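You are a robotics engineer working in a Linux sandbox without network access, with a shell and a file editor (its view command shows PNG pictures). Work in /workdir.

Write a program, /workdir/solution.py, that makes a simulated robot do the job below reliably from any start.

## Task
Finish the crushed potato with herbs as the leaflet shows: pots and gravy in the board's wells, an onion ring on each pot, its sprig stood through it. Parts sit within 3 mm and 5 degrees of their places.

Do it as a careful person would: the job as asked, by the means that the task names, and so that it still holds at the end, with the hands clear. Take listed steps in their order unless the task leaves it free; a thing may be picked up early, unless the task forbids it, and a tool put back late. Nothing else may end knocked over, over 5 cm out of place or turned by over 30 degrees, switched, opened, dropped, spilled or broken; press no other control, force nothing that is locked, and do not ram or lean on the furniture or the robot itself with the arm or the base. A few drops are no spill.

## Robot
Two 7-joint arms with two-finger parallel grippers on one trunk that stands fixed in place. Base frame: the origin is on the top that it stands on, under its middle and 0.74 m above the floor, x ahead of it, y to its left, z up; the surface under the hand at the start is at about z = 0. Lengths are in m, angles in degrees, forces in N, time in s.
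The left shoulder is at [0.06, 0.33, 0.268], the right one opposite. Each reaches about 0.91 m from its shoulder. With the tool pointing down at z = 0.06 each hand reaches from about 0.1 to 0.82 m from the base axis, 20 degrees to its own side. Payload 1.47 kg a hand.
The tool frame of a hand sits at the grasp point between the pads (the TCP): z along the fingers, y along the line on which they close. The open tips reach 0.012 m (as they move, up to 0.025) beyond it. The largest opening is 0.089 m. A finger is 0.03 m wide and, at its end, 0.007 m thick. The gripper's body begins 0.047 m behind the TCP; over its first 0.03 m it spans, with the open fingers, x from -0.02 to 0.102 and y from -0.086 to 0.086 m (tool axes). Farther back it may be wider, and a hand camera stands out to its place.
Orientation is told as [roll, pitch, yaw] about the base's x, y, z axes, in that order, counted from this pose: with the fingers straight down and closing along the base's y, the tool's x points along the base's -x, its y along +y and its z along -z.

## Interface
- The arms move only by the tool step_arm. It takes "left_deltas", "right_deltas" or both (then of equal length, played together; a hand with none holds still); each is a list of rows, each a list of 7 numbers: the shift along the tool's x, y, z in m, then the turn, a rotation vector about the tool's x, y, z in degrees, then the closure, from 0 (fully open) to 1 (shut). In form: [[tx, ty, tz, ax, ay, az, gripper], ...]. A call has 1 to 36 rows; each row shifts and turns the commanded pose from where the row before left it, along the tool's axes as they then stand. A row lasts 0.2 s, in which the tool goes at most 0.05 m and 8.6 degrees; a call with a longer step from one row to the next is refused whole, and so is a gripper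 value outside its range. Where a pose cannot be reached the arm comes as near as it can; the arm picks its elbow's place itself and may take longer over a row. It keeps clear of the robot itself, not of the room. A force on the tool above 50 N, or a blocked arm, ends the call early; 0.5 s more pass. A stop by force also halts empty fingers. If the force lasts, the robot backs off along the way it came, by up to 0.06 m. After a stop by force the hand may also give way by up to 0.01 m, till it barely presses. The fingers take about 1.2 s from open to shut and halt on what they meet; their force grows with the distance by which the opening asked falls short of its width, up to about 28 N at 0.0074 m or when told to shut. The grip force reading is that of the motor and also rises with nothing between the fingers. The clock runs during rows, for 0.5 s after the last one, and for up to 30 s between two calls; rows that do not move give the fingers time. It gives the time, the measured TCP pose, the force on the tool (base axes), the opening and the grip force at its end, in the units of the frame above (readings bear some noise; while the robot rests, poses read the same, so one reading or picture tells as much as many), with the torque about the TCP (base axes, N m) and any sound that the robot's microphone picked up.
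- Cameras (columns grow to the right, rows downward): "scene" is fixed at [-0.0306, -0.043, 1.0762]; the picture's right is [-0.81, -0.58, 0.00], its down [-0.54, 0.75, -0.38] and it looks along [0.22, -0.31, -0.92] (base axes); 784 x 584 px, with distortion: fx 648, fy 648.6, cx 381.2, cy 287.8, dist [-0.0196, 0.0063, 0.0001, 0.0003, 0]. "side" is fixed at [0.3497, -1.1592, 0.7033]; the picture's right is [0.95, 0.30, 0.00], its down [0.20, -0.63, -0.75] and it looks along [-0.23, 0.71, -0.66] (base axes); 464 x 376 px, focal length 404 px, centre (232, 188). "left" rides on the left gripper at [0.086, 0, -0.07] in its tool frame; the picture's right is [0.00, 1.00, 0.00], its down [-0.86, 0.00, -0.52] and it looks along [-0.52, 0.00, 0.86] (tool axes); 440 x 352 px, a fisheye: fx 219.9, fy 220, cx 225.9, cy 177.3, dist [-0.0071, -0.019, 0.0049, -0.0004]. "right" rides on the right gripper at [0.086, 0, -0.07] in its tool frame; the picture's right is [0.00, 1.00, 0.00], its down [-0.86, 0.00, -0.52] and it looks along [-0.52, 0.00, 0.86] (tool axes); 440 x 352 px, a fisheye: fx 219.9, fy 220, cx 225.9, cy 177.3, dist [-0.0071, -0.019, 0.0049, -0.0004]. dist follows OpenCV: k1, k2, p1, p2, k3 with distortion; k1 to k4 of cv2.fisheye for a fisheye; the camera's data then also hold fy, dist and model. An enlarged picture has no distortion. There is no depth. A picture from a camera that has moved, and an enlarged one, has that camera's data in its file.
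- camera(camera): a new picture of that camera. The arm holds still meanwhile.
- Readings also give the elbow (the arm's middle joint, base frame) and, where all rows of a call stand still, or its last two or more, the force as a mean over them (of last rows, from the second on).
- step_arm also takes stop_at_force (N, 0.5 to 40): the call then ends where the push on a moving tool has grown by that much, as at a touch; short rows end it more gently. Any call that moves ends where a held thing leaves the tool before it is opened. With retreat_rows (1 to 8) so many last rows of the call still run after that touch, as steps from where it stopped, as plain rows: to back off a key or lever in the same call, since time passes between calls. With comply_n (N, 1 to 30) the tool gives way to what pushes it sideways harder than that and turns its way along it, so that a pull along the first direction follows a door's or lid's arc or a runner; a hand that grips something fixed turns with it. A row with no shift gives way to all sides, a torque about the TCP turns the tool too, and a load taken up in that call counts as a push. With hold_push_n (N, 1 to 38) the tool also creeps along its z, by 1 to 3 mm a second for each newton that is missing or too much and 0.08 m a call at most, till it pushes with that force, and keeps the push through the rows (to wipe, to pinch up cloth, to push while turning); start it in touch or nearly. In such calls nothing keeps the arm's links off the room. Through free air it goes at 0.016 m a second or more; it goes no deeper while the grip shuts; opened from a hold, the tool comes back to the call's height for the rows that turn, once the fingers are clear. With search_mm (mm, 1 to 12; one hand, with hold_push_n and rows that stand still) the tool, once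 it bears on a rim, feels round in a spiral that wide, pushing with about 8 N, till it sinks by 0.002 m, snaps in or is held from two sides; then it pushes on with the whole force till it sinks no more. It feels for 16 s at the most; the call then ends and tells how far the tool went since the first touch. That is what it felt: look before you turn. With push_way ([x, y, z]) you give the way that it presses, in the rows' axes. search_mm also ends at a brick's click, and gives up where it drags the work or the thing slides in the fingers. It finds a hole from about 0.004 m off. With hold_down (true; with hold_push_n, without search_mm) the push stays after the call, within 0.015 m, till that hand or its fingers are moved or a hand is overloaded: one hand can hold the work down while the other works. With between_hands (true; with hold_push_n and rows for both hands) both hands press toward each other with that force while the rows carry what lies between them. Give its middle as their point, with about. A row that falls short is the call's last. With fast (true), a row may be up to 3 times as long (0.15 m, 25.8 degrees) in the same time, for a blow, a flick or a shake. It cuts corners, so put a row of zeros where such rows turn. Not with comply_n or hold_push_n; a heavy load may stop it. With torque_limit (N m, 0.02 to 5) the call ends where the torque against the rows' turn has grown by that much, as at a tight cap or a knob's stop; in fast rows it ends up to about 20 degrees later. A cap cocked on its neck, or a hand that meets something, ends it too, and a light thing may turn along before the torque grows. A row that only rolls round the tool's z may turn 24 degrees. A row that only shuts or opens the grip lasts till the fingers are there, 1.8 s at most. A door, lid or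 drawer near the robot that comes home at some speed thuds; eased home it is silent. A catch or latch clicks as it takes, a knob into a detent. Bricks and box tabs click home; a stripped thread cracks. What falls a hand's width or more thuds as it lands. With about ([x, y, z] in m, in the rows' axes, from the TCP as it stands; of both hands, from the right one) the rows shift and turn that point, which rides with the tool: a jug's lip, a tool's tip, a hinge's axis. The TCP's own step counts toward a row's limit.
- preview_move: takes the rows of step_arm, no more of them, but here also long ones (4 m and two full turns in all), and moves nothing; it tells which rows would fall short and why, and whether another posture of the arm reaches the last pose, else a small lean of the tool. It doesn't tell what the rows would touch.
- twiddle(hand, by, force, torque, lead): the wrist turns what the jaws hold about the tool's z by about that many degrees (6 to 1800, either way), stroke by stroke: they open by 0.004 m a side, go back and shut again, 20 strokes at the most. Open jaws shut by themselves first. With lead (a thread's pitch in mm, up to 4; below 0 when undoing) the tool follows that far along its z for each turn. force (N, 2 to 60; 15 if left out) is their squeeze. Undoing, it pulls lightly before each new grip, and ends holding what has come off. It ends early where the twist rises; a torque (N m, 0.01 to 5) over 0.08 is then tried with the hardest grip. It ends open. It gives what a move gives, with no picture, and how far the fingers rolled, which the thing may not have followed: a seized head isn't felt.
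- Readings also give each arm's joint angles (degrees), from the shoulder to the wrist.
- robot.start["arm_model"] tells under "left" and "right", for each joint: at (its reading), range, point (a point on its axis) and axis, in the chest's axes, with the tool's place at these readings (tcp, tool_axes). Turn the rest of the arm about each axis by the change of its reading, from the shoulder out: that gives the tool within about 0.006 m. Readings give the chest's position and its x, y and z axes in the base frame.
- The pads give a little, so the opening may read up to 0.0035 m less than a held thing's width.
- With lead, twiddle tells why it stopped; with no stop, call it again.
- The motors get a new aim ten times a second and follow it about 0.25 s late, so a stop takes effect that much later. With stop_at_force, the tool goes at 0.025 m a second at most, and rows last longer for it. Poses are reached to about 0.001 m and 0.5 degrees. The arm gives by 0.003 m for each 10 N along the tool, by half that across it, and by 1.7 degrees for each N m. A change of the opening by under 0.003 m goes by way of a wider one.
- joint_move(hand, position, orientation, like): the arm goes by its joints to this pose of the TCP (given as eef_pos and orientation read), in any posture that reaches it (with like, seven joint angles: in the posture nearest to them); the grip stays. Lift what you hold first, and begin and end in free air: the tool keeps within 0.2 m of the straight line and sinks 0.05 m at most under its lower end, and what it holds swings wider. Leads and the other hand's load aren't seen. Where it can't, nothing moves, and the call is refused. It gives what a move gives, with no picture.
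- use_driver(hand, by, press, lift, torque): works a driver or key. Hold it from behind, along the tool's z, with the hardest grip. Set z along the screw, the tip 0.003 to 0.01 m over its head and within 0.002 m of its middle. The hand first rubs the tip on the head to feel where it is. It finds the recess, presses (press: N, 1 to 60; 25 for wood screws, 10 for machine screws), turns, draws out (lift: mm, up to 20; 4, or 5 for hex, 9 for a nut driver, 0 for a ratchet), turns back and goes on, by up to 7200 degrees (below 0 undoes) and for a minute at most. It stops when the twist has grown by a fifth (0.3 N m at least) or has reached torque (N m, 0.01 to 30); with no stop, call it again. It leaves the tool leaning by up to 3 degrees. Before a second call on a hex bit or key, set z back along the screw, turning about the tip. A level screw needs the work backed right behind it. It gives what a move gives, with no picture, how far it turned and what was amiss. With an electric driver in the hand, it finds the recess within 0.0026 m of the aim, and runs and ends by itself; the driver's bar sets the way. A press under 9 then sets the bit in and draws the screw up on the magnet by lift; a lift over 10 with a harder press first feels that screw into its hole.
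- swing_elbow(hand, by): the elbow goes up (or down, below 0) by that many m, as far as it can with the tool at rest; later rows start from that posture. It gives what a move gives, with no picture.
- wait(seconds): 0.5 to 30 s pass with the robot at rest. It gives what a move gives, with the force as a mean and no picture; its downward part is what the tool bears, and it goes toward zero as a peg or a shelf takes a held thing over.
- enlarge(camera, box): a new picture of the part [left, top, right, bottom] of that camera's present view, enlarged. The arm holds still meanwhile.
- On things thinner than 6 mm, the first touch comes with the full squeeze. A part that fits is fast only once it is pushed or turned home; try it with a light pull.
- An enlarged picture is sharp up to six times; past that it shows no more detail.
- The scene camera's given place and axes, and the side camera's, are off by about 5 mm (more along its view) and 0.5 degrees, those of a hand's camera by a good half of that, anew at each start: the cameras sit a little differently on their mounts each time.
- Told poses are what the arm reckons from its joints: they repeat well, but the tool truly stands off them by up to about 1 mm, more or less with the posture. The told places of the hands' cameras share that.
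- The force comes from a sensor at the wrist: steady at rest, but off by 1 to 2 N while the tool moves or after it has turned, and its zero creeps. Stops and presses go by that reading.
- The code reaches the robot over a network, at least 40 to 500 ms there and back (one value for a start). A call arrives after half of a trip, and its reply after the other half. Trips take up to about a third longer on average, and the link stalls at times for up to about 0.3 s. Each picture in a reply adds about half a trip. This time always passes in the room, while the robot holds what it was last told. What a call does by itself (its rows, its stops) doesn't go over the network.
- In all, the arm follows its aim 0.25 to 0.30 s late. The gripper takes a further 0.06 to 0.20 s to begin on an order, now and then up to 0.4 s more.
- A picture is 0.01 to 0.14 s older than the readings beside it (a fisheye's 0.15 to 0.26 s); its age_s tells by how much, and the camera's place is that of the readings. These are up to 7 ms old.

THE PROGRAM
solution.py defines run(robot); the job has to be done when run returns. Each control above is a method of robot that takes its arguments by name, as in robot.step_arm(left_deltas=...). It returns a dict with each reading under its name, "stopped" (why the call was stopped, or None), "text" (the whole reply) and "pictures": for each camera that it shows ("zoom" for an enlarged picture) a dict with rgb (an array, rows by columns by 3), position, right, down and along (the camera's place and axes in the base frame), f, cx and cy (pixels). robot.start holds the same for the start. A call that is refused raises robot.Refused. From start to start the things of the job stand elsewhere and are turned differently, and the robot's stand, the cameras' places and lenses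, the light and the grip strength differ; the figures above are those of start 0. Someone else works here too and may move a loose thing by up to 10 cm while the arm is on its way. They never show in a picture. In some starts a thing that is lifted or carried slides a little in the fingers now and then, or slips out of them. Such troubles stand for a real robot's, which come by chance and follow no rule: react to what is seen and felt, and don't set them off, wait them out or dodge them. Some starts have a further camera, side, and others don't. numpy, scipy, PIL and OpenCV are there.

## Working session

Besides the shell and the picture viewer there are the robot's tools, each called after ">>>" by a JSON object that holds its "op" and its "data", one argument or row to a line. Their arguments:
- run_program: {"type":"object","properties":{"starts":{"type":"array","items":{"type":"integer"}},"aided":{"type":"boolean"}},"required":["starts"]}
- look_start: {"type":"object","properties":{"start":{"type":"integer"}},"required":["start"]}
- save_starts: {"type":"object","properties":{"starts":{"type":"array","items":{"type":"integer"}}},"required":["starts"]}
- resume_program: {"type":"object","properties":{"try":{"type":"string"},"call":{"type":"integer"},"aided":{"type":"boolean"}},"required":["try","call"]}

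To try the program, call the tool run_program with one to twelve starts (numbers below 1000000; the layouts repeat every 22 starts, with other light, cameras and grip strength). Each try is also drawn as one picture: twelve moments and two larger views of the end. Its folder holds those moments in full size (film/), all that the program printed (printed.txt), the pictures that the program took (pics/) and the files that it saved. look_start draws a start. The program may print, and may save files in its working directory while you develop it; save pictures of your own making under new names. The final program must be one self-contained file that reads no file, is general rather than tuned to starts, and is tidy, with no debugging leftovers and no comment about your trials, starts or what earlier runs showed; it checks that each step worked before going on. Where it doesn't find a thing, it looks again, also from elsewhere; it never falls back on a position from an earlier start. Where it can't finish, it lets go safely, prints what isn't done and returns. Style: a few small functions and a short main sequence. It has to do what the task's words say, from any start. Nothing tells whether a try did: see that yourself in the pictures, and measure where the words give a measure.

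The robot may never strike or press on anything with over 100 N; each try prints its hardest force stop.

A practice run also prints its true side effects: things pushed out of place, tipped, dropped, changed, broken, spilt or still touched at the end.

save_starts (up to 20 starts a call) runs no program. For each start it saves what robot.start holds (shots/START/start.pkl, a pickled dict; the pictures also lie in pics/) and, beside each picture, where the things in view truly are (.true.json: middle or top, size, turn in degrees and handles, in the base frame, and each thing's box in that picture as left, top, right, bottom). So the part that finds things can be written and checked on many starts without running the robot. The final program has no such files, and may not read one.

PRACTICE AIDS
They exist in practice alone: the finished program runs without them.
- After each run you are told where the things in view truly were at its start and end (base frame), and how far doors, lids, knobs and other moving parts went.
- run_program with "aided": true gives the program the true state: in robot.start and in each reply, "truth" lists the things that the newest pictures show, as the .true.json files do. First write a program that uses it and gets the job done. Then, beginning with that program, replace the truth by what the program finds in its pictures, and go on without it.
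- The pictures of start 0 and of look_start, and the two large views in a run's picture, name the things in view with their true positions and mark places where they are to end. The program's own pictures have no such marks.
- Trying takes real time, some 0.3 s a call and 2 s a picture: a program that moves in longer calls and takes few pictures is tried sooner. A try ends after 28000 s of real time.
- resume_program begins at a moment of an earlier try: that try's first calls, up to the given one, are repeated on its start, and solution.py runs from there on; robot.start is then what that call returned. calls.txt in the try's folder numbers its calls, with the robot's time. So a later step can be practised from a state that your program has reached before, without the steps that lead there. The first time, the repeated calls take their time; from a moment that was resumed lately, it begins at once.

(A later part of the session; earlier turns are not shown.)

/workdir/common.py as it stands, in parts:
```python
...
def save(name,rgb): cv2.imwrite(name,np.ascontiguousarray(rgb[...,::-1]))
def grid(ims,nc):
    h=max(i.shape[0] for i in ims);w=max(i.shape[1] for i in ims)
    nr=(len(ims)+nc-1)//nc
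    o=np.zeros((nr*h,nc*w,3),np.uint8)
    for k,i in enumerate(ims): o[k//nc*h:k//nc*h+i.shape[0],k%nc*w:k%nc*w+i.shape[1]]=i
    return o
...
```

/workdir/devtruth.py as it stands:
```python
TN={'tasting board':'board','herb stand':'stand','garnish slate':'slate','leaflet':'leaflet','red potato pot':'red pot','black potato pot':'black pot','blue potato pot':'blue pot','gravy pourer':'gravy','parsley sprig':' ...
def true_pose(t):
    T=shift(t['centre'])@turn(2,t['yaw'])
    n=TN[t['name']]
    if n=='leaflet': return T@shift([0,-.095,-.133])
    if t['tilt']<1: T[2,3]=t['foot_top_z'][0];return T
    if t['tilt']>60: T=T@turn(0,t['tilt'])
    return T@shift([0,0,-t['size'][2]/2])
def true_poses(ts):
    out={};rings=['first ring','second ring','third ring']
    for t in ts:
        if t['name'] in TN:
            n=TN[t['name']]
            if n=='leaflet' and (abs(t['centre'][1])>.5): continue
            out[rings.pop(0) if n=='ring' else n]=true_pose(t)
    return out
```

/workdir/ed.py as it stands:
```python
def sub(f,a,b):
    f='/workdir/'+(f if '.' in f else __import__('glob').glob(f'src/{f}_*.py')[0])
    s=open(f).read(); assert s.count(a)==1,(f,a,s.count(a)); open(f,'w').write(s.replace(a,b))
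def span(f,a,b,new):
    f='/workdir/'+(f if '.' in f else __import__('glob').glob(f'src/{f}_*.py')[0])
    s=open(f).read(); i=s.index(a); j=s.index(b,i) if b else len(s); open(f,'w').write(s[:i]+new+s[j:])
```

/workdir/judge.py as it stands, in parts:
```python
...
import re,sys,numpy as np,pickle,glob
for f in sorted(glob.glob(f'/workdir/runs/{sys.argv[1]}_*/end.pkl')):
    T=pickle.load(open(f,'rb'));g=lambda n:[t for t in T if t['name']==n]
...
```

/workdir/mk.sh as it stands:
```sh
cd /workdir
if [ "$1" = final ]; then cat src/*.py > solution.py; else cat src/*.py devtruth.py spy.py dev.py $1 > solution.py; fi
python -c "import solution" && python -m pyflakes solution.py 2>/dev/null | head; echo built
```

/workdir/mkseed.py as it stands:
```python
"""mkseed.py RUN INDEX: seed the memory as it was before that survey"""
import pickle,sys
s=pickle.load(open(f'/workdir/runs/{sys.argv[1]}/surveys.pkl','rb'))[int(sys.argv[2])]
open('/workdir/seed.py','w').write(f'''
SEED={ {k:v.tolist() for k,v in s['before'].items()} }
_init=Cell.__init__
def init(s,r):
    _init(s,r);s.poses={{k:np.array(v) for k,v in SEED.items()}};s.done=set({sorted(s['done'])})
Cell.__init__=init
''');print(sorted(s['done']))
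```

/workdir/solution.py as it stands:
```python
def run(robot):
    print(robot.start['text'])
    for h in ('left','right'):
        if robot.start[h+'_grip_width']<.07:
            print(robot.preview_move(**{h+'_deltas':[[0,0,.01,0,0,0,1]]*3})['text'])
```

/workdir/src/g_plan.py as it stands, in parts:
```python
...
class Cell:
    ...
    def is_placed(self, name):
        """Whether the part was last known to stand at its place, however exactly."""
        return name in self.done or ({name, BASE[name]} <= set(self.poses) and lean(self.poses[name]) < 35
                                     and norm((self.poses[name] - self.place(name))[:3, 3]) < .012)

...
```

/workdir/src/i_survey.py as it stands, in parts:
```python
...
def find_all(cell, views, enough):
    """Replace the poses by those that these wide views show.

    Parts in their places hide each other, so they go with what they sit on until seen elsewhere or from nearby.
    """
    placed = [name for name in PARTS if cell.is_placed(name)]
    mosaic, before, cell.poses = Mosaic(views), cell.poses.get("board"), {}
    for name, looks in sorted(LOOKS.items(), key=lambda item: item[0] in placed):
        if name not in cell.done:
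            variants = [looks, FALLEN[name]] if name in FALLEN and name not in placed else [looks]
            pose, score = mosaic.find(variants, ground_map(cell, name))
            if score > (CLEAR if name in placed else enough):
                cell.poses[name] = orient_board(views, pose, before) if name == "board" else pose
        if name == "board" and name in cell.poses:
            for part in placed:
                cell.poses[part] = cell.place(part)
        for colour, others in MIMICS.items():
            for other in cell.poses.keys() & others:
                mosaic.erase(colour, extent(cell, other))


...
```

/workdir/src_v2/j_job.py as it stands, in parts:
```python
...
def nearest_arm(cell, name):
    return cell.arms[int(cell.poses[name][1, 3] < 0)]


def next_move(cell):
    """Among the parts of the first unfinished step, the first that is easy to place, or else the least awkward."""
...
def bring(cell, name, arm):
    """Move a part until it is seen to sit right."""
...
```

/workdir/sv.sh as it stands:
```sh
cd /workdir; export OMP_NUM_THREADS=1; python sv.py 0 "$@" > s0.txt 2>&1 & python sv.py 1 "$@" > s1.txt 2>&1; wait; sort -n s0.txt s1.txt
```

```bash
cd /workdir && python mkseed.py 045_start149 1 && cat > potsonly.py <<'E'
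def plate(cell):
    while not set(POTS)<=cell.done:
        move=next_move(cell);bring(cell,move.name,move.arm or nearest_arm(cell,move.name))
E
bash mk.sh "seed.py potsonly.py"; awk '$2>486 && $2<492' runs/047_start158/calls.txt; awk '$2>1262 && $2<1268' runs/047_start156/calls.txt
```

```text
['black pot', 'red pot']
built
210 487.3 s step_arm
211 488.8 s step_arm
212 488.9 s camera
213 490.4 s step_arm
523 1263.6 s step_arm
524 1265.2 s step_arm
```

>>> {"op": "resume_program", "data": {
  "try": "045_start149",
  "call": 100,
  "aided": true
}}

```text
start 149: the program ran to its end; ended at 631 s after 154 calls; force stops 0; side effects: none; picture: runs/049_start149/film.png
truly, at the start (base frame, m): tasting board middle [0.215, 0.038, 0.015], turned -88.0 degrees; red potato pot middle [0.42, 0.361, 0.023], turned 16.0 degrees; onion ring middle [0.408, -0.336, 0.006], turned 130.0 degrees; parsley sprig middle [0.274, -0.479, 0.017], turned 13.0 degrees; black potato pot middle [0.359, 0.018, 0.023], turned 68.0 degrees; onion ring middle [0.207, -0.458, 0.006], turned -76.0 degrees; purple basil sprig middle [0.208, -0.216, 0.022], turned -140.0 degrees; blue potato pot middle [0.362, 0.208, 0.023], turned -152.0 degrees; onion ring middle [0.069, -0.195, 0.006], turned -12.0 degrees; rosemary sprig middle [0.307, -0.215, 0.058], turned -94.0 degrees; gravy pourer middle [0.17, 0.311, 0.03], turned 113.0 degrees; leaflet middle [0.533, -0.027, 0.133], turned -94.0 degrees; herb stand middle [0.302, -0.272, 0.014], turned -94.0 degrees; garnish slate middle [0.204, -0.281, 0.003], turned -86.0 degrees
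truly, at the end (base frame, m): tasting board middle [0.215, 0.038, 0.015], turned -88.0 degrees; red potato pot middle [0.211, 0.163, 0.041], turned -16.0 degrees; onion ring middle [0.408, -0.336, 0.006], turned 130.0 degrees; parsley sprig middle [0.274, -0.479, 0.017], turned 13.0 degrees; black potato pot middle [0.214, 0.073, 0.041], turned 54.0 degrees; onion ring middle [0.207, -0.458, 0.006], turned -76.0 degrees; purple basil sprig middle [0.208, -0.216, 0.022], turned -140.0 degrees; blue potato pot middle [0.217, -0.016, 0.041], turned -161.0 degrees; onion ring middle [0.069, -0.195, 0.006], turned -12.0 degrees; rosemary sprig middle [0.307, -0.215, 0.058], turned -94.0 degrees; gravy pourer middle [0.17, 0.311, 0.03], turned 113.0 degrees; sea salt box middle [0.077, -0.785, 0.009], turned -84.0 degrees; gravy stock box middle [0.177, -0.775, 0.009], turned -84.0 degrees; post sleeve middle [0.352, 0.798, 0.101], turned -90.0 degrees; herb rub tin middle [0.277, -0.78, 0.009], turned -90.0 degrees; skewer stand middle [0.352, 0.88, 0.032], turned -90.0 degrees
```

```bash
cd /workdir && cut -c1-150 runs/049*/events.txt; bash mk.sh potsonly.py
```

```text
  271 find_all [] WRONG [blue pot off 12 tilt 180 z 23 parsley off 21 tilt 90 z 17] cpu 17
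  271 choose_move blue pot left 6.5 True cpu 3
  308 inspect left blue pot at [0.364 0.319 0.044] lean 178 | err [ 0.2 0.5 -1.5] tilt 180.0 share 0.54 cpu 35
  308 choose_move blue pot right 7.5 False cpu 40
  368  STOP 367.8 stopped in row 4 right hand: the held thing left the tool; the commanded pose is now the measured one
  368  !! pick the blue pot has slipped
  368 Setback: the blue pot has slipped
  411 find_all [] WRONG [blue pot off 14 tilt 180 z 23 parsley off 21 tilt 90 z 17] cpu 18
  411 choose_move blue pot left 5.4 True cpu 3
  447 inspect left blue pot at [0.366 0.313 0.044] lean 178 | err [ 0.3 -0.8 -1.4] tilt 180.0 share 0.22 cpu 28
  447 choose_move blue pot left 7.4 False cpu 27
  492 pick blue pot 0.0559 cpu 1
  508 REFUSED joint_move it found no way there; nothing moved {hand: left position: array[0.546 0.312 0.099] orientation: array[-20.966 26.659 109.285
  521 lower True 5.3 cpu 0
  524 put cpu 10
  540 inspect left blue pot at [0.368 0.187 0.029] lean 90 | err [ 2. -0.5 1.2] tilt 90.0 share 0.29 cpu 23
  540 choose_move blue pot right 2.8 True cpu 2
  587 pick blue pot 0.0559 cpu 1
  597 sight_in_hand True at [ 0.217 -0.017 0.087] lean 1 | err [ 0.6 -0.2 -0.4] tilt 0.0 share 0.57 cpu 0
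  603 lower True 1.6 cpu 0
  606 put cpu 1
  610 inspect right blue pot seat [-0.9 0.3 0. ] lean 0.2 yaw -104.9 | err [-0.2 -0. -0.9] tilt 0.0 share 0.73 cpu 16
  631 Not done: gravy first ring second ring third ring basil parsley rosemary
built
```

>>> {"op": "resume_program", "data": {
  "try": "047_start156",
  "call": 524,
  "aided": true
}}

```text
start 156: the program ran to its end; ended at 1772 s after 190 calls; force stops 0; side effects: none; picture: runs/050_start156/film.png
truly, at the start (base frame, m): tasting board middle [0.262, 0.008, 0.015], turned -91.0 degrees; red potato pot middle [0.423, 0.064, 0.023], turned 79.0 degrees; onion ring middle [0.11, -0.22, 0.006], turned -119.0 degrees; parsley sprig middle [0.169, -0.405, 0.017], turned -13.0 degrees; black potato pot middle [0.336, 0.252, 0.023], turned -64.0 degrees; onion ring middle [0.298, -0.544, 0.006], turned 86.0 degrees; purple basil sprig middle [0.399, -0.156, 0.016], turned 134.0 degrees; blue potato pot middle [0.213, 0.301, 0.023], turned -70.0 degrees; onion ring middle [0.273, -0.352, 0.012], turned 81.0 degrees; rosemary sprig middle [0.385, -0.309, 0.058], turned -90.0 degrees; gravy pourer middle [0.148, 0.084, 0.03], turned -14.0 degrees; leaflet middle [0.583, -0.028, 0.133], turned -94.0 degrees; herb stand middle [0.385, -0.366, 0.014], turned -90.0 degrees; garnish slate middle [0.267, -0.361, 0.003], turned -94.0 degrees
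truly, at the end (base frame, m): tasting board middle [0.262, 0.008, 0.015], turned -91.0 degrees; red potato pot middle [0.263, 0.132, 0.041], turned -33.0 degrees; onion ring middle [0.11, -0.22, 0.006], turned -119.0 degrees; parsley sprig middle [0.169, -0.405, 0.017], turned -13.0 degrees; black potato pot middle [0.263, 0.044, 0.041], turned -83.0 degrees; onion ring middle [0.298, -0.544, 0.006], turned 86.0 degrees; purple basil sprig middle [0.399, -0.156, 0.016], turned 134.0 degrees; blue potato pot middle [0.259, -0.046, 0.041], turned -41.0 degrees; onion ring middle [0.273, -0.352, 0.012], turned 81.0 degrees; rosemary sprig middle [0.385, -0.309, 0.058], turned -90.0 degrees; gravy pourer middle [0.148, 0.084, 0.03], turned -14.0 degrees; sea salt box middle [0.127, -0.835, 0.009], turned -84.0 degrees; gravy stock box middle [0.227, -0.825, 0.009], turned -84.0 degrees; steel cross middle [0.274, 0.875, 0.009], turned -82.0 degrees; post sleeve middle [0.402, 0.748, 0.101], turned -90.0 degrees; herb rub tin middle [0.327, -0.83, 0.009], turned -90.0 degrees
```

```bash
cd /workdir && cut -c1-150 runs/050*/events.txt | sed 's/| err.*//' | head -70
```

```text
 1319 find_all []  [] cpu 24
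 1319 choose_move red pot right 2.0 True cpu 3
 1354 inspect right red pot at [0.265 0.133 0.061] lean 174 share 0.56 cpu 40
 1354 choose_move red pot right 6.6 False cpu 45
 1402 pick red pot 0.0557 cpu 1
 1416 lower True 6.6 cpu 0
 1420 put cpu 1
 1425 inspect right red pot at [ 0.427 -0.018 0.029] lean 90 share 0.19 cpu 38
 1425 choose_move red pot right 3.2 True cpu 3
 1474 pick red pot 0.0559 cpu 1
 1485 sight_in_hand True at [0.264 0.133 0.087] lean 0 share 0.65 cpu 1
 1492 lower True 2.0 cpu 0
 1495 put cpu 2
 1501 inspect right red pot seat [ 0.9 -1.2 0.7] lean 0.1 yaw -60.5 share 0.75 cpu 17
 1501 choose_move black pot left 0.4 True cpu 2
 1541 inspect left black pot at [0.417 0.058 0. ] lean 0 share 0.81 cpu 3
 1541 choose_move black pot left 0.5 True cpu 2
 1559 pick black pot 0.0559 cpu 1
 1562 sight_in_hand True at [0.262 0.043 0.088] lean 0 share 0.65 cpu 1
 1569 lower True 2.0 cpu 0
 1572 put cpu 1
 1578 inspect left black pot seat [-0.5 0.4 0.6] lean 0.1 yaw -87.3 share 0.73 cpu 18
 1578 choose_move blue pot left 3.5 True cpu 2
 1604 inspect left blue pot at [0.29 0.308 0.044] lean 179 share 0.68 cpu 36
 1604 choose_move blue pot left 7.8 False cpu 43
 1648 pick blue pot 0.0557 cpu 1
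 1664 lower True 3.0 cpu 0
 1668 put cpu 1
 1678 inspect left blue pot at [0.456 0.307 0.029] lean 91 
 1678 choose_move blue pot right 2.8 True cpu 3
 1732 pick blue pot 0.0557 cpu 2
 1740 sight_in_hand True at [ 0.262 -0.048 0.087] lean 1 
 1755 lower True 2.7 cpu 0
 1758 put cpu 2
 1764 inspect right blue pot seat [-0.9 -0.9 0.6] lean 0.1 yaw -105.8 
 1771 Not done: gravy first ring second ring third ring basil parsley rosemary
```

```bash
cd /workdir && bash mk.sh final && awk 'length>120{print FILENAME": "FNR}' solution.py; wc -l solution.py; timeout 560 bash sv.sh '040_* 043_* 045_start14[3-8] 045_start150' | cut -c1-200
```

```text
built
1464 solution.py
120.0 
120.1 
121.0 basil 110/ 0 7,11
121.1 basil 113/67 16,32
121.2 
122.0 parsley 120/120 22,27|basil 96/60 15,33
123.0 
123.1 rosemary 79/14 7,0
123.2 
123.3 
123.4 
123.5 
123.6 
123.7 red pot 14/14 1,0 (gravy z73)
124.0 
124.1 red pot 125/39 7,6
124.2 
125.0 
126.0 
127.0 
135.0 basil 99/99 25,41
135.1 basil 87/87 25,41
135.2 basil 92/92 23,39
136.0 
136.1 
136.2 
137.0 
138.0 parsley 146/23 17,29
138.1 
138.2 
139.0 
139.1 
140.0 
140.1 black pot 117/59 8,1
140.2 parsley 138/19 17,38
141.0 parsley 132/132 23,41
142.0 
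143.0 
143.1 
144.0 parsley 149/149 28,38
145.0 
145.1 rosemary 80/13 8,0
146.0 
146.1 
146.2 
147.0 
147.1 
148.0 
148.1 
150.0 parsley 84/58 8,3
```

```bash
cd /workdir && python - <<'E'
from ed import *
sub('i','''    placed = [name for name in PARTS if cell.is_placed(name)]
''','''    placed = [name for name in PARTS if all(map(cell.is_placed, {name, BASE[name]} - {"board"}))]
    cell.done &= set(placed)
''')
E
bash mk.sh final && bash sv.sh '041_start123' '123.2 123.7' && cp solution.py final_v2.py && grep -n -i -E 'print\(|open\(|import |start[0-9 ]|trial|debug' solution.py; sed -n '/^def stopover/,/^def choose_move/p;/^def fallen_poses/,/^def gauge_sprig/p' solution.py
```

```text
built
123.2 
5:from contextlib import suppress
6:from copy import copy
7:from dataclasses import dataclass, replace
8:from functools import cached_property
9:from operator import attrgetter, itemgetter
11:import cv2
12:import numpy as np
13:from scipy.ndimage import map_coordinates
14:from scipy.sparse.csgraph import shortest_path
15:from scipy.spatial.distance import cdist
16:from scipy.spatial.transform import Rotation
927:    for start in starts:
1462:            print("Setback:", why)
1465:    print("Not done: " + ", ".join(undone) if undone else "All parts sit in their places.")
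def stopover(cell, name, moves):
    """A move to a free spot from which the part's place is easy to reach, at the cost of both."""
    kind, bodies, best = KINDS[name], cell.bodies(name), Move(name)
    rests, upright = turn(2, [bearing(cell.place(name)[:, 0])]), stands(cell.poses[name])
    if kind in SPRIGS or lean(cell.poses[name]) > 145:  # laid flat; taken upright, with the fingers jutting out beneath
        rests = (shift((.027 if upright else kind.width / 2) * Z) @ turn(2, np.arange(0, 360, 60)) @ turn(1, 90)
                 @ turn(2, 180 - bearing(cell.poses[name][2])) @ shift(-kind.hold * Z))
        moves = [move for move in moves if not (upright and stands(move.grasp))]
    for spot in free_spots(cell, name):
        for rest in spot @ rests:
            move = plan(cell, name, moves[:40], rest) if gap(apply(rest, kind.body), bodies) > .02 else Move(name)
            if move.cost + 2 < best.cost:
                move.cost += 1 + min(50, plan(cell, name, pickups(cell, name, rest, limit=1), cell.place(name)).cost)
                best = min(best, move, key=COST)
    return replace(best, final=False)


def choose_move(cell, name, direct=False):
def fallen_poses(kind, pose):
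    """A vessel lying every way, then on its head at several heights."""
    middle, lying = kind.height / 2 * Z, turn(2, np.arange(0, 360, 15)) @ turn(1, 90)
    capsized = [shift(-drop * Z) @ turn(1, 180) for drop in (0, .005, .014)]
    return shift(apply(pose, middle)) @ [*lying, *capsized] @ shift(-middle)


def standing_poses(kind, pose):
    """A round part as last known, then turned, higher, lower and tipped."""
    tipped = [twist(tilt * way) for tilt in (16, 32) for way in circle(1, 0, tilt // 3)]
    changes = [*turn(2, [0, 120, 240] if kind.keyed else [0]), shift(.012 * Z), shift(-.012 * Z), *tipped]
    return pose @ shift(kind.height * Z) @ changes @ shift(-kind.height * Z)


def measure_from(cell, name, views, starts, *doubts):
    """Measure a thing from several poses that it may have, and keep the best fit."""
    most, best = 0, cell.poses[name]
    for start in starts:
        if most < SURE or lean(start) > 60:
            cell.poses[name] = start
            share = measure(cell, name, [copy(view) for view in views], *doubts)
            if share > most + .04:
                most, best = share, cell.poses[name]
    cell.poses[name] = best
    return most


def is_reversed(views, pose):
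    """Whether a pot's two ends are mixed up in this pose: herbs speckle its top, while its foot is plain."""
    votes = 0
    for view in views:
        facing = unit(view.eye - apply(pose, POT.height / 2 * Z)) @ pose[:3, 2]
        end = apply(pose, np.vstack([circle(r, .043 * (facing > 0)) for r in np.arange(.008, .024, .001)]))
        u, v = view.project(end[view.shows(end)]).astype(int).T
        green = np.log(cv2.blur(view.picture["rgb"], (3, 3))[v, u] + 20.) @ (Y - X)
        specks = green > .1 + np.maximum(np.roll(green, 2), np.roll(green, -2))
        votes += facing ** 3 * (specks - .009).sum()
    return votes < -.05


def gauge_round(cell, name, views):
    kind, pose, share = KINDS[name], cell.poses[name], 0
    fine = [.001, .001, .001, 1, 1, 100 if kind.keyed else .01]
    if lean(pose) < 60:
        share = measure_from(cell, name, views, standing_poses(kind, pose), [.004, .004, .002, 7, 7, .01], fine)
    if share <= SEEN and kind is not RING:
        share = measure_from(cell, name, views, fallen_poses(kind, pose), [.006, .006, .006, 7, 7, .01], fine)
    if kind is POT and share > SEEN and is_reversed(views, cell.poses[name]):
        cell.poses[name] = cell.poses[name] @ shift(kind.height * Z) @ turn(1, 180)
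        measure(cell, name, views, [.001, .001, .001, 3, 3, .01])
    if lean(cell.poses[name]) < 7:  # nothing here props a part up so slightly: it stands flat
        cell.poses[name] = pointed(cell.poses[name] @ shift(kind.height * Z), Z) @ shift(-kind.height * Z)
        measure(cell, name, views, [.001, .001, .001, .01, .01, 1])
        cell.poses[name][2, 3] *= cell.poses[name][2, 3] > .0025
    return share


def gauge_sprig(cell, name, views):
```

>>> {"op": "run_program", "data": {
  "starts": [2008,2009,2010,2011,2012,2013,2014,2015]
}}

```text
start 2008: the program ran to its end; ended at 1303 s after 602 calls; force stops 0; side effects: none; picture: runs/051_start2008/film.png
truly, at the start (base frame, m): tasting board middle [0.215, -0.187, 0.015], turned 92.0 degrees; red potato pot middle [0.352, -0.189, 0.023], turned -40.0 degrees; onion ring middle [0.422, -0.551, 0.006], turned -134.0 degrees; parsley sprig middle [0.128, -0.679, 0.017], turned 3.0 degrees; black potato pot middle [0.097, 0.104, 0.023], turned -161.0 degrees; onion ring middle [0.084, -0.56, 0.006], turned -49.0 degrees; purple basil sprig middle [0.241, -0.54, 0.022], turned -88.0 degrees; blue potato pot middle [0.344, 0.022, 0.023], turned -120.0 degrees; onion ring middle [0.411, -0.706, 0.006], turned 94.0 degrees; rosemary sprig middle [0.281, -0.439, 0.058], turned -74.0 degrees; gravy pourer middle [0.19, 0.163, 0.03], turned -35.0 degrees; leaflet middle [0.592, -0.168, 0.133], turned -84.0 degrees; garnish slate middle [0.195, -0.521, 0.003], turned -74.0 degrees; sea salt box middle [0.127, -1.035, 0.009], turned -84.0 degrees; herb stand middle [0.297, -0.494, 0.014], turned -74.0 degrees; gravy stock box middle [0.227, -1.025, 0.009], turned -84.0 degrees
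truly, at the end (base frame, m): tasting board middle [0.215, -0.187, 0.015], turned 92.0 degrees; red potato pot middle [0.218, -0.312, 0.041], turned -57.0 degrees; onion ring middle [0.215, -0.223, 0.069], turned -74.0 degrees; parsley sprig middle [0.218, -0.314, 0.079], turned -149.0 degrees; black potato pot middle [0.215, -0.222, 0.041], turned -121.0 degrees; onion ring middle [0.218, -0.311, 0.069], turned 33.0 degrees; purple basil sprig middle [0.217, -0.222, 0.081], turned -58.0 degrees; blue potato pot middle [0.212, -0.132, 0.041], turned -111.0 degrees; onion ring middle [0.212, -0.133, 0.069], turned -167.0 degrees; rosemary sprig middle [0.213, -0.134, 0.09], turned -2.0 degrees; gravy pourer middle [0.212, -0.048, 0.048], turned 92.0 degrees; steel cross middle [0.274, 0.675, 0.009], turned -82.0 degrees; skewer middle [0.404, 0.713, 0.081], turned -90.0 degrees; garnish slate middle [0.195, -0.521, 0.003], turned -74.0 degrees; sea salt box middle [0.127, -1.035, 0.009], turned -84.0 degrees; skewer middle [0.404, 0.673, 0.081], turned -90.0 degrees
Setback: the fingers did not get the first ring
All parts sit in their places.

start 2009: the program ran to its end; ended at 1377 s after 561 calls; force stops 0; side effects: none; picture: runs/051_start2009/film.png
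truly, at the start (base frame, m): tasting board middle [0.282, 0.17, 0.015], turned -90.0 degrees; red potato pot middle [0.195, 0.596, 0.023], turned -69.0 degrees; onion ring middle [0.171, 0.106, 0.006], turned -96.0 degrees; parsley sprig middle [0.381, -0.303, 0.017], turned -124.0 degrees; black potato pot middle [0.44, 0.363, 0.023], turned -153.0 degrees; onion ring middle [0.132, 0.016, 0.006], turned 177.0 degrees; purple basil sprig middle [0.415, -0.055, 0.016], turned -131.0 degrees; blue potato pot middle [0.153, 0.197, 0.023], turned -74.0 degrees; onion ring middle [0.135, -0.238, 0.011], turned -38.0 degrees; rosemary sprig middle [0.346, -0.084, 0.058], turned -87.0 degrees; gravy pourer middle [0.243, 0.484, 0.03], turned 98.0 degrees; leaflet middle [0.599, 0.134, 0.133], turned -92.0 degrees; herb stand middle [0.348, -0.141, 0.014], turned -87.0 degrees; garnish slate middle [0.21, -0.173, 0.003], turned -118.0 degrees
truly, at the end (base frame, m): tasting board middle [0.282, 0.17, 0.015], turned -90.0 degrees; red potato pot middle [0.281, 0.296, 0.041], turned -155.0 degrees; onion ring middle [0.281, 0.296, 0.069], turned -58.0 degrees; parsley sprig middle [0.281, 0.294, 0.079], turned -119.0 degrees; black potato pot middle [0.282, 0.205, 0.041], turned -131.0 degrees; onion ring middle [0.281, 0.205, 0.069], turned 175.0 degrees; purple basil sprig middle [0.281, 0.203, 0.081], turned -138.0 degrees; blue potato pot middle [0.282, 0.115, 0.041], turned -45.0 degrees; onion ring middle [0.281, 0.115, 0.069], turned -94.0 degrees; rosemary sprig middle [0.28, 0.113, 0.09], turned -72.0 degrees; gravy pourer middle [0.282, 0.03, 0.048], turned -91.0 degrees; sea salt box middle [0.127, -0.635, 0.009], turned -84.0 degrees; gravy stock box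 middle [0.227, -0.625, 0.009], turned -84.0 degrees; herb rub tin middle [0.327, -0.63, 0.009], turned -90.0 degrees
Setback: the gravy has slipped
All parts sit in their places.

start 2010: the program ran to its end; ended at 1119 s after 552 calls; force stops 0; side effects: none; picture: runs/051_start2010/film.png
truly, at the start (base frame, m): tasting board middle [0.298, -0.347, 0.015], turned -124.0 degrees; red potato pot middle [0.103, 0.082, 0.023], turned -25.0 degrees; onion ring middle [0.402, -0.772, 0.006], turned 172.0 degrees; parsley sprig middle [0.099, -0.631, 0.017], turned -30.0 degrees; black potato pot middle [0.313, 0.035, 0.023], turned -170.0 degrees; onion ring middle [0.211, -0.8, 0.006], turned -117.0 degrees; purple basil sprig middle [0.237, -0.647, 0.022], turned 107.0 degrees; blue potato pot middle [0.406, -0.033, 0.023], turned 113.0 degrees; onion ring middle [0.497, -0.605, 0.006], turned -122.0 degrees; rosemary sprig middle [0.349, -0.574, 0.058], turned -91.0 degrees; gravy pourer middle [0.069, -0.214, 0.03], turned -68.0 degrees; leaflet middle [0.565, -0.308, 0.133], turned -90.0 degrees; garnish slate middle [0.252, -0.647, 0.003], turned -90.0 degrees; herb stand middle [0.347, -0.632, 0.014], turned -91.0 degrees
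truly, at the end (base frame, m): tasting board middle [0.298, -0.347, 0.015], turned -124.0 degrees; red potato pot middle [0.368, -0.245, 0.041], turned -102.0 degrees; onion ring middle [0.266, -0.391, 0.069], turned -168.0 degrees; parsley sprig middle [0.368, -0.246, 0.079], turned -171.0 degrees; black potato pot middle [0.318, -0.317, 0.041], turned 148.0 degrees; onion ring middle [0.367, -0.245, 0.069], turned -35.0 degrees; purple basil sprig middle [0.317, -0.319, 0.081], turned -124.0 degrees; blue potato pot middle [0.267, -0.391, 0.041], turned 103.0 degrees; onion ring middle [0.318, -0.318, 0.069], turned -62.0 degrees; rosemary sprig middle [0.266, -0.393, 0.09], turned 39.0 degrees; gravy pourer middle [0.219, -0.463, 0.048], turned -124.0 degrees; garnish slate middle [0.252, -0.647, 0.003], turned -90.0 degrees; steel cross middle [0.274, 0.575, 0.009], turned -82.0 degrees
All parts sit in their places.

start 2011: the program ran to its end; ended at 1271 s after 612 calls; force stops 0; side effects: none; picture: runs/051_start2011/film.png
truly, at the start (base frame, m): tasting board middle [0.31, 0.105, 0.015], turned -94.0 degrees; red potato pot middle [0.156, 0.409, 0.023], turned -151.0 degrees; onion ring middle [0.075, -0.167, 0.006], turned -153.0 degrees; parsley sprig middle [0.12, 0.1, 0.017], turned 159.0 degrees; black potato pot middle [0.254, 0.393, 0.023], turned -26.0 degrees; onion ring middle [0.173, -0.029, 0.006], turned -36.0 degrees; purple basil sprig middle [0.307, -0.172, 0.016], turned 16.0 degrees; blue potato pot middle [0.352, 0.425, 0.023], turned -128.0 degrees; onion ring middle [0.451, -0.028, 0.006], turned 164.0 degrees; rosemary sprig middle [0.382, -0.188, 0.058], turned -93.0 degrees; gravy pourer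 middle [0.229, 0.544, 0.03], turned -48.0 degrees; leaflet middle [0.603, 0.04, 0.133], turned -85.0 degrees; post sleeve middle [0.402, 0.898, 0.101], turned -90.0 degrees; herb stand middle [0.378, -0.245, 0.014], turned -93.0 degrees
truly, at the end (base frame, m): tasting board middle [0.31, 0.105, 0.015], turned -94.0 degrees; red potato pot middle [0.318, 0.229, 0.041], turned 154.0 degrees; onion ring middle [0.305, 0.05, 0.069], turned -56.0 degrees; parsley sprig middle [0.32, 0.228, 0.079], turned 160.0 degrees; black potato pot middle [0.312, 0.141, 0.041], turned -65.0 degrees; onion ring middle [0.318, 0.229, 0.069], turned -11.0 degrees; purple basil sprig middle [0.312, 0.138, 0.081], turned -93.0 degrees; blue potato pot middle [0.305, 0.05, 0.041], turned 168.0 degrees; onion ring middle [0.312, 0.141, 0.069], turned -179.0 degrees; rosemary sprig middle [0.304, 0.048, 0.09], turned -91.0 degrees; gravy pourer middle [0.3, -0.033, 0.048], turned -94.0 degrees; sea salt box middle [0.127, -0.685, 0.009], turned -84.0 degrees; gravy stock box middle [0.227, -0.675, 0.009], turned -84.0 degrees; herb rub tin middle [0.327, -0.68, 0.009], turned -90.0 degrees; post sleeve middle [0.402, 0.898, 0.101], turned -90.0 degrees
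All parts sit in their places.

start 2012: the program ran to its end; ended at 1234 s after 499 calls; force stops 0; side effects: none; picture: runs/051_start2012/film.png
truly, at the start (base frame, m): tasting board middle [0.331, 0.106, 0.015], turned 91.0 degrees; red potato pot middle [0.305, 0.478, 0.023], turned -125.0 degrees; onion ring middle [0.097, -0.032, 0.006], turned -140.0 degrees; parsley sprig middle [0.398, -0.332, 0.017], turned 34.0 degrees; black potato pot middle [0.459, 0.377, 0.023], turned 0.0 degrees; onion ring middle [0.154, -0.351, 0.006], turned -104.0 degrees; purple basil sprig middle [0.153, 0.084, 0.016], turned 8.0 degrees; blue potato pot middle [0.248, 0.353, 0.023], turned 118.0 degrees; onion ring middle [0.252, -0.177, 0.012], turned 94.0 degrees; rosemary sprig middle [0.358, -0.143, 0.058], turned -90.0 degrees; gravy pourer middle [0.072, 0.215, 0.03], turned 134.0 degrees; leaflet middle [0.542, 0.056, 0.133], turned -99.0 degrees; herb stand middle [0.357, -0.2, 0.014], turned -90.0 degrees; garnish slate middle [0.265, -0.204, 0.003], turned -87.0 degrees
truly, at the end (base frame, m): tasting board middle [0.331, 0.106, 0.015], turned 91.0 degrees; red potato pot middle [0.332, -0.019, 0.041], turned 169.0 degrees; onion ring middle [0.331, 0.072, 0.069], turned -152.0 degrees; parsley sprig middle [0.334, -0.02, 0.079], turned 167.0 degrees; black potato pot middle [0.331, 0.071, 0.041], turned -49.0 degrees; onion ring middle [0.329, 0.162, 0.069], turned -75.0 degrees; purple basil sprig middle [0.333, 0.07, 0.081], turned -60.0 degrees; blue potato pot middle [0.329, 0.161, 0.041], turned 49.0 degrees; onion ring middle [0.333, -0.019, 0.069], turned 108.0 degrees; rosemary sprig middle [0.331, 0.16, 0.09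], turned -68.0 degrees; gravy pourer middle [0.328, 0.247, 0.048], turned 91.0 degrees; sea salt box middle [0.127, -0.685, 0.009], turned -84.0 degrees; gravy stock box middle [0.227, -0.675, 0.009], turned -84.0 degrees; herb rub tin middle [0.327, -0.68, 0.009], turned -90.0 degrees; post sleeve middle [0.402, 0.898, 0.101], turned -90.0 degrees
Setback: the third ring does not go down into its place
All parts sit in their places.

start 2013: the program ran to its end; ended at 1202 s after 589 calls; force stops 0; side effects: none; picture: runs/051_start2013/film.png
truly, at the start (base frame, m): tasting board middle [0.282, 0.17, 0.015], turned -90.0 degrees; red potato pot middle [0.295, 0.421, 0.023], turned -40.0 degrees; onion ring middle [0.395, -0.331, 0.006], turned 61.0 degrees; parsley sprig middle [0.407, 0.031, 0.017], turned 151.0 degrees; black potato pot middle [0.165, 0.286, 0.023], turned -1.0 degrees; onion ring middle [0.108, -0.113, 0.006], turned -170.0 degrees; purple basil sprig middle [0.504, -0.132, 0.016], turned 24.0 degrees; blue potato pot middle [0.111, 0.204, 0.023], turned 57.0 degrees; onion ring middle [0.245, -0.185, 0.012], turned 91.0 degrees; rosemary sprig middle [0.36, -0.12, 0.058], turned -98.0 degrees; gravy pourer middle [0.401, 0.3, 0.03], turned 99.0 degrees; leaflet middle [0.591, 0.227, 0.133], turned -80.0 degrees; herb stand middle [0.352, -0.176, 0.014], turned -97.0 degrees; garnish slate middle [0.238, -0.161, 0.003], turned -101.0 degrees
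truly, at the end (base frame, m): tasting board middle [0.282, 0.17, 0.015], turned -90.0 degrees; red potato pot middle [0.282, 0.295, 0.041], turned -74.0 degrees; onion ring middle [0.283, 0.296, 0.069], turned 124.0 degrees; parsley sprig middle [0.282, 0.293, 0.079], turned -90.0 degrees; black potato pot middle [0.281, 0.206, 0.041], turned -17.0 degrees; onion ring middle [0.283, 0.206, 0.069], turned -121.0 degrees; purple basil sprig middle [0.28, 0.204, 0.081], turned 150.0 degrees; blue potato pot middle [0.283, 0.116, 0.041], turned 108.0 degrees; onion ring middle [0.283, 0.115, 0.069], turned 114.0 degrees; rosemary sprig middle [0.285, 0.115, 0.09], turned -49.0 degrees; gravy pourer middle [0.282, 0.03, 0.048], turned -91.0 degrees; sea salt box middle [0.127, -0.635, 0.009], turned -84.0 degrees; gravy stock box middle [0.227, -0.625, 0.009], turned -84.0 degrees; herb rub tin middle [0.327, -0.63, 0.009], turned -90.0 degrees
Setback: it found no way there; nothing moved
Setback: stopped (right hand): the held thing left the tool; the commanded pose is now the measured one
All parts sit in their places.

start 2014: the program ran to its end; ended at 1044 s after 475 calls; force stops 0; side effects: none; picture: runs/051_start2014/film.png
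truly, at the start (base frame, m): tasting board middle [0.288, -0.039, 0.015], turned -108.0 degrees; red potato pot middle [0.356, 0.216, 0.023], turned 7.0 degrees; onion ring middle [0.167, -0.476, 0.011], turned -20.0 degrees; parsley sprig middle [-0.019, -0.443, 0.017], turned -175.0 degrees; black potato pot middle [0.098, 0.005, 0.023], turned 70.0 degrees; onion ring middle [0.451, -0.55, 0.006], turned -103.0 degrees; purple basil sprig middle [0.31, -0.594, 0.016], turned -24.0 degrees; blue potato pot middle [0.09, -0.172, 0.023], turned 43.0 degrees; onion ring middle [0.039, -0.576, 0.006], turned -89.0 degrees; rosemary sprig middle [0.345, -0.372, 0.058], turned -101.0 degrees; gravy pourer middle [0.226, 0.226, 0.03], turned 20.0 degrees; leaflet middle [0.55, -0.263, 0.133], turned -87.0 degrees; garnish slate middle [0.207, -0.538, 0.003], turned -90.0 degrees; sea salt box middle [0.077, -0.985, 0.009], turned -84.0 degrees; gravy stock box middle [0.177, -0.975, 0.009], turned -84.0 degrees; herb rub tin middle [0.277, -0.98, 0.009], turned -90.0 degrees
truly, at the end (base frame, m): tasting board middle [0.288, -0.039, 0.015], turned -108.0 degrees; red potato pot middle [0.327, 0.08, 0.041], turned -6.0 degrees; onion ring middle [0.328, 0.081, 0.069], turned 40.0 degrees; parsley sprig middle [0.328, 0.078, 0.079], turned -48.0 degrees; black potato pot middle [0.299, -0.005, 0.041], turned 102.0 degrees; onion ring middle [0.298, -0.005, 0.069], turned -54.0 degrees; purple basil sprig middle [0.299, -0.007, 0.081], turned 73.0 degrees; blue potato pot middle [0.271, -0.09, 0.041], turned 2.0 degrees; onion ring middle [0.271, -0.089, 0.069], turned 57.0 degrees; rosemary sprig middle [0.269, -0.091, 0.09], turned -65.0 degrees; gravy pourer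 middle [0.244, -0.171, 0.048], turned -109.0 degrees; steel cross middle [0.224, 0.725, 0.009], turned -82.0 degrees; skewer middle [0.354, 0.763, 0.081], turned -90.0 degrees; skewer middle [0.354, 0.723, 0.081], turned -90.0 degrees; sea salt box middle [0.077, -0.985, 0.009], turned -84.0 degrees; skewer middle [0.354, 0.643, 0.081], turned -90.0 degrees
All parts sit in their places.

start 2015: the program ran to its end; ended at 1298 s after 609 calls; force stops 0; side effects: none; picture: runs/051_start2015/film.png
truly, at the start (base frame, m): tasting board middle [0.309, 0.063, 0.015], turned -98.0 degrees; red potato pot middle [0.276, 0.461, 0.023], turned 1.0 degrees; onion ring middle [0.259, -0.413, 0.006], turned -103.0 degrees; parsley sprig middle [0.501, -0.157, 0.017], turned 92.0 degrees; black potato pot middle [0.163, 0.16, 0.023], turned 174.0 degrees; onion ring middle [0.07, -0.077, 0.006], turned 113.0 degrees; purple basil sprig middle [0.416, -0.379, 0.016], turned 126.0 degrees; blue potato pot middle [0.401, 0.493, 0.023], turned 19.0 degrees; onion ring middle [0.172, -0.324, 0.006], turned 108.0 degrees; rosemary sprig middle [0.35, -0.184, 0.058], turned -88.0 degrees; gravy pourer middle [0.363, 0.381, 0.03], turned -147.0 degrees; leaflet middle [0.579, 0.11, 0.133], turned -93.0 degrees; herb stand middle [0.352, -0.241, 0.014], turned -88.0 degrees; garnish slate middle [0.252, -0.247, 0.003], turned -90.0 degrees
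truly, at the end (base frame, m): tasting board middle [0.309, 0.063, 0.015], turned -98.0 degrees; red potato pot middle [0.326, 0.187, 0.041], turned -56.0 degrees; onion ring middle [0.325, 0.185, 0.069], turned -40.0 degrees; parsley sprig middle [0.328, 0.185, 0.079], turned -50.0 degrees; black potato pot middle [0.314, 0.098, 0.041], turned 165.0 degrees; onion ring middle [0.301, 0.009, 0.069], turned 130.0 degrees; purple basil sprig middle [0.316, 0.097, 0.081], turned -172.0 degrees; blue potato pot middle [0.301, 0.009, 0.041], turned -57.0 degrees; onion ring middle [0.314, 0.098, 0.069], turned 145.0 degrees; rosemary sprig middle [0.303, 0.007, 0.09], turned -83.0 degrees; gravy pourer middle [0.289, -0.076, 0.048], turned -98.0 degrees; sea salt box middle [0.127, -0.735, 0.009], turned -84.0 degrees; gravy stock box middle [0.227, -0.725, 0.009], turned -84.0 degrees; herb rub tin middle [0.327, -0.73, 0.009], turned -90.0 degrees; post sleeve middle [0.402, 0.848, 0.101], turned -90.0 degrees; steel cross middle [0.274, 0.975, 0.009], turned -82.0 degrees
All parts sit in their places.
```

```bash
cd /workdir && cat ends.py; ls runs/051_start2009 runs/051_start2009/film; ls runs/051_start2009/pics | tail -30; cat s0.txt s1.txt
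```

```text
import numpy as np
# board x y yaw | red ring parsley | black ring basil | blue ring rosemary | gravy x y yaw   (mm, from the printed true end places)
E={2000:'249 -322 -81  230 -199 230 -199 232 -200  244 -287 245 -286 245 -289  257 -376 257 -376 257 -378  271 -461 -81',
2001:'305 208 87  299 82 299 83 298 80  303 173 302 174 302 171  308 263 309 263 309 261  312 347 90',
2002:'232 -280 -90  232 -156 233 -155 232 -158  232 -246 232 -246 233 -248  232 -335 233 -335 231 -337  232 -419 -90',
2003:'264 -305 -94  274 -179 275 -179 274 -177  266 -269 266 -269 267 -271  261 -359 261 -360 261 -361  256 -444 -94',
2004:'262 8 -91  264 134 264 135 266 132  263 44 263 45 262 43  260 -46 259 -44 262 -46  258 -131 -91',
2005:'258 52 -89  256 178 256 176 256 176  258 86 259 87 258 85  259 -2 260 -2 261 -3  262 -88 -88',
2006:'345 156 -96  358 281 358 280 359 279  347 191 348 191 349 190  340 101 340 101 339 99  331 16 -95',
2007:'226 -337 100  248 -459 249 -460 247 -461  233 -373 233 -373 233 -375  216 -282 217 -283 217 -284  201 -199 101',
}
for k,s in E.items():
    v=np.array(s.split(),float);b,a=v[:2],np.radians(v[2]);u=np.array([np.cos(a),np.sin(a)]);P=v[3:21].reshape(3,3,2);n=lambda x:np.linalg.norm(x,axis=-1)
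    W=b+np.outer([-125,-35,55],u)
    print(k,'pots',n(P[:,0]-W).round(1),'rings',n(P[:,1]-P[:,0]).round(1),'sprigs',n(P[:,2]-P[:,0]).round(1),'(from well',n(P[:,2]-W).round(1),') gravy %.1f mm %d deg'%(n(v[21:23]-b-140*u),v[23]-v[2]))
runs/051_start2009:
calls.txt
film
film.png
pics
printed.txt
solution.py

runs/051_start2009/film:
00_0s.png
01_39s.png
02_90s.png
03_133s.png
04_215s.png
05_341s.png
06_425s.png
07_585s.png
08_723s.png
09_1019s.png
10_1202s.png
11_1377s.png
576_zoom.json
576_zoom.png
579_zoom.json
579_zoom.png
581_zoom.json
581_zoom.png
584_zoom.json
584_zoom.png
586_zoom.json
586_zoom.png
588_zoom.json
588_zoom.png
590_zoom.json
590_zoom.png
592_zoom.json
592_zoom.png
594_zoom.json
594_zoom.png
598_zoom.json
598_zoom.png
600_zoom.json
600_zoom.png
603_zoom.json
603_zoom.png
605_zoom.json
605_zoom.png
607_zoom.json
607_zoom.png
609_zoom.json
609_zoom.png
123.2 
```

```bash
cd /workdir && python - <<'E'
from ed import *
span('ends.py','E={','for k,s',"""E={
2008:'215 -187 92  218 -312 218 -311 218 -314  215 -222 215 -223 217 -222  212 -132 212 -133 213 -134  212 -48 92',
2009:'282 170 -90  281 296 281 296 281 294  282 205 281 205 281 203  282 115 281 115 280 113  282 30 -91',
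2010:'298 -347 -124  368 -245 367 -245 368 -246  318 -317 318 -318 317 -319  267 -391 266 -391 266 -393  219 -463 -124',
2011:'310 105 -94  318 229 318 229 320 228  312 141 312 141 312 138  305 50 305 50 304 48  300 -33 -94',
2012:'331 106 91  332 -19 333 -19 334 -20  331 71 331 72 333 70  329 161 329 162 331 160  328 247 91',
2013:'282 170 -90  282 295 283 296 282 293  281 206 283 206 280 204  283 116 283 115 285 115  282 30 -91',
2014:'288 -39 -108  327 80 328 81 328 78  299 -5 298 -5 299 -7  271 -90 271 -89 269 -91  244 -171 -109',
2015:'309 63 -98  326 187 325 185 328 185  314 98 314 98 316 97  301 9 301 9 303 7  289 -76 -98',
}
""")
E
python ends.py; cat > t.py <<'E'
from common import *
import sys
ims=[]
for d in sorted(glob.glob(f'runs/{sys.argv[1]}_*')):
    f=sorted(glob.glob(d+'/film/*.png'))[-1];im=cv2.imread(f)[...,::-1].copy();im=cv2.resize(im,(588,438),interpolation=cv2.INTER_AREA);cv2.putText(im,d[-4:],(5,20),0,.7,(255,255,0),2);ims.append(im)
save('v1.png',grid(ims,3))
E
python t.py 051
```

```text
2008 pots [1.4 1.2 1.1] rings [1. 1. 1.] sprigs [2.  2.  2.2] (from well [2.5 0.8 2. ] ) gravy 2.1 mm 0 deg
2009 pots [1.4 0.  0. ] rings [0. 1. 1.] sprigs [2.  2.2 2.8] (from well [1.4 2.2 2.8] ) gravy 0.0 mm -1 deg
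2010 pots [1.6 1.1 1.6] rings [1. 1. 1.] sprigs [1.  2.2 2.2] (from well [2.6 1.2 1.3] ) gravy 0.7 mm 0 deg
2011 pots [1.  1.2 1.2] rings [0. 0. 0.] sprigs [2.2 3.  2.2] (from well [2.1 2.  3. ] ) gravy 1.7 mm 0 deg
2012 pots [1.2 0.6 1. ] rings [1. 1. 1.] sprigs [2.2 2.2 2.2] (from well [1.3 1.7 1.4] ) gravy 1.2 mm 0 deg
2013 pots [0.  1.4 1.4] rings [1.4 2.  1. ] sprigs [2.  2.2 2.2] (from well [2.  2.2 3. ] ) gravy 0.0 mm -1 deg
2014 pots [0.4 0.7 1.3] rings [1.4 1.  1. ] sprigs [2.2 2.  2.2] (from well [2.3 1.3 2. ] ) gravy 1.4 mm -1 deg
2015 pots [0.5 0.4 0.6] rings [2.2 0.  0. ] sprigs [2.8 2.2 2.8] (from well [2.4 2.2 2.3] ) gravy 0.6 mm 0 deg
```

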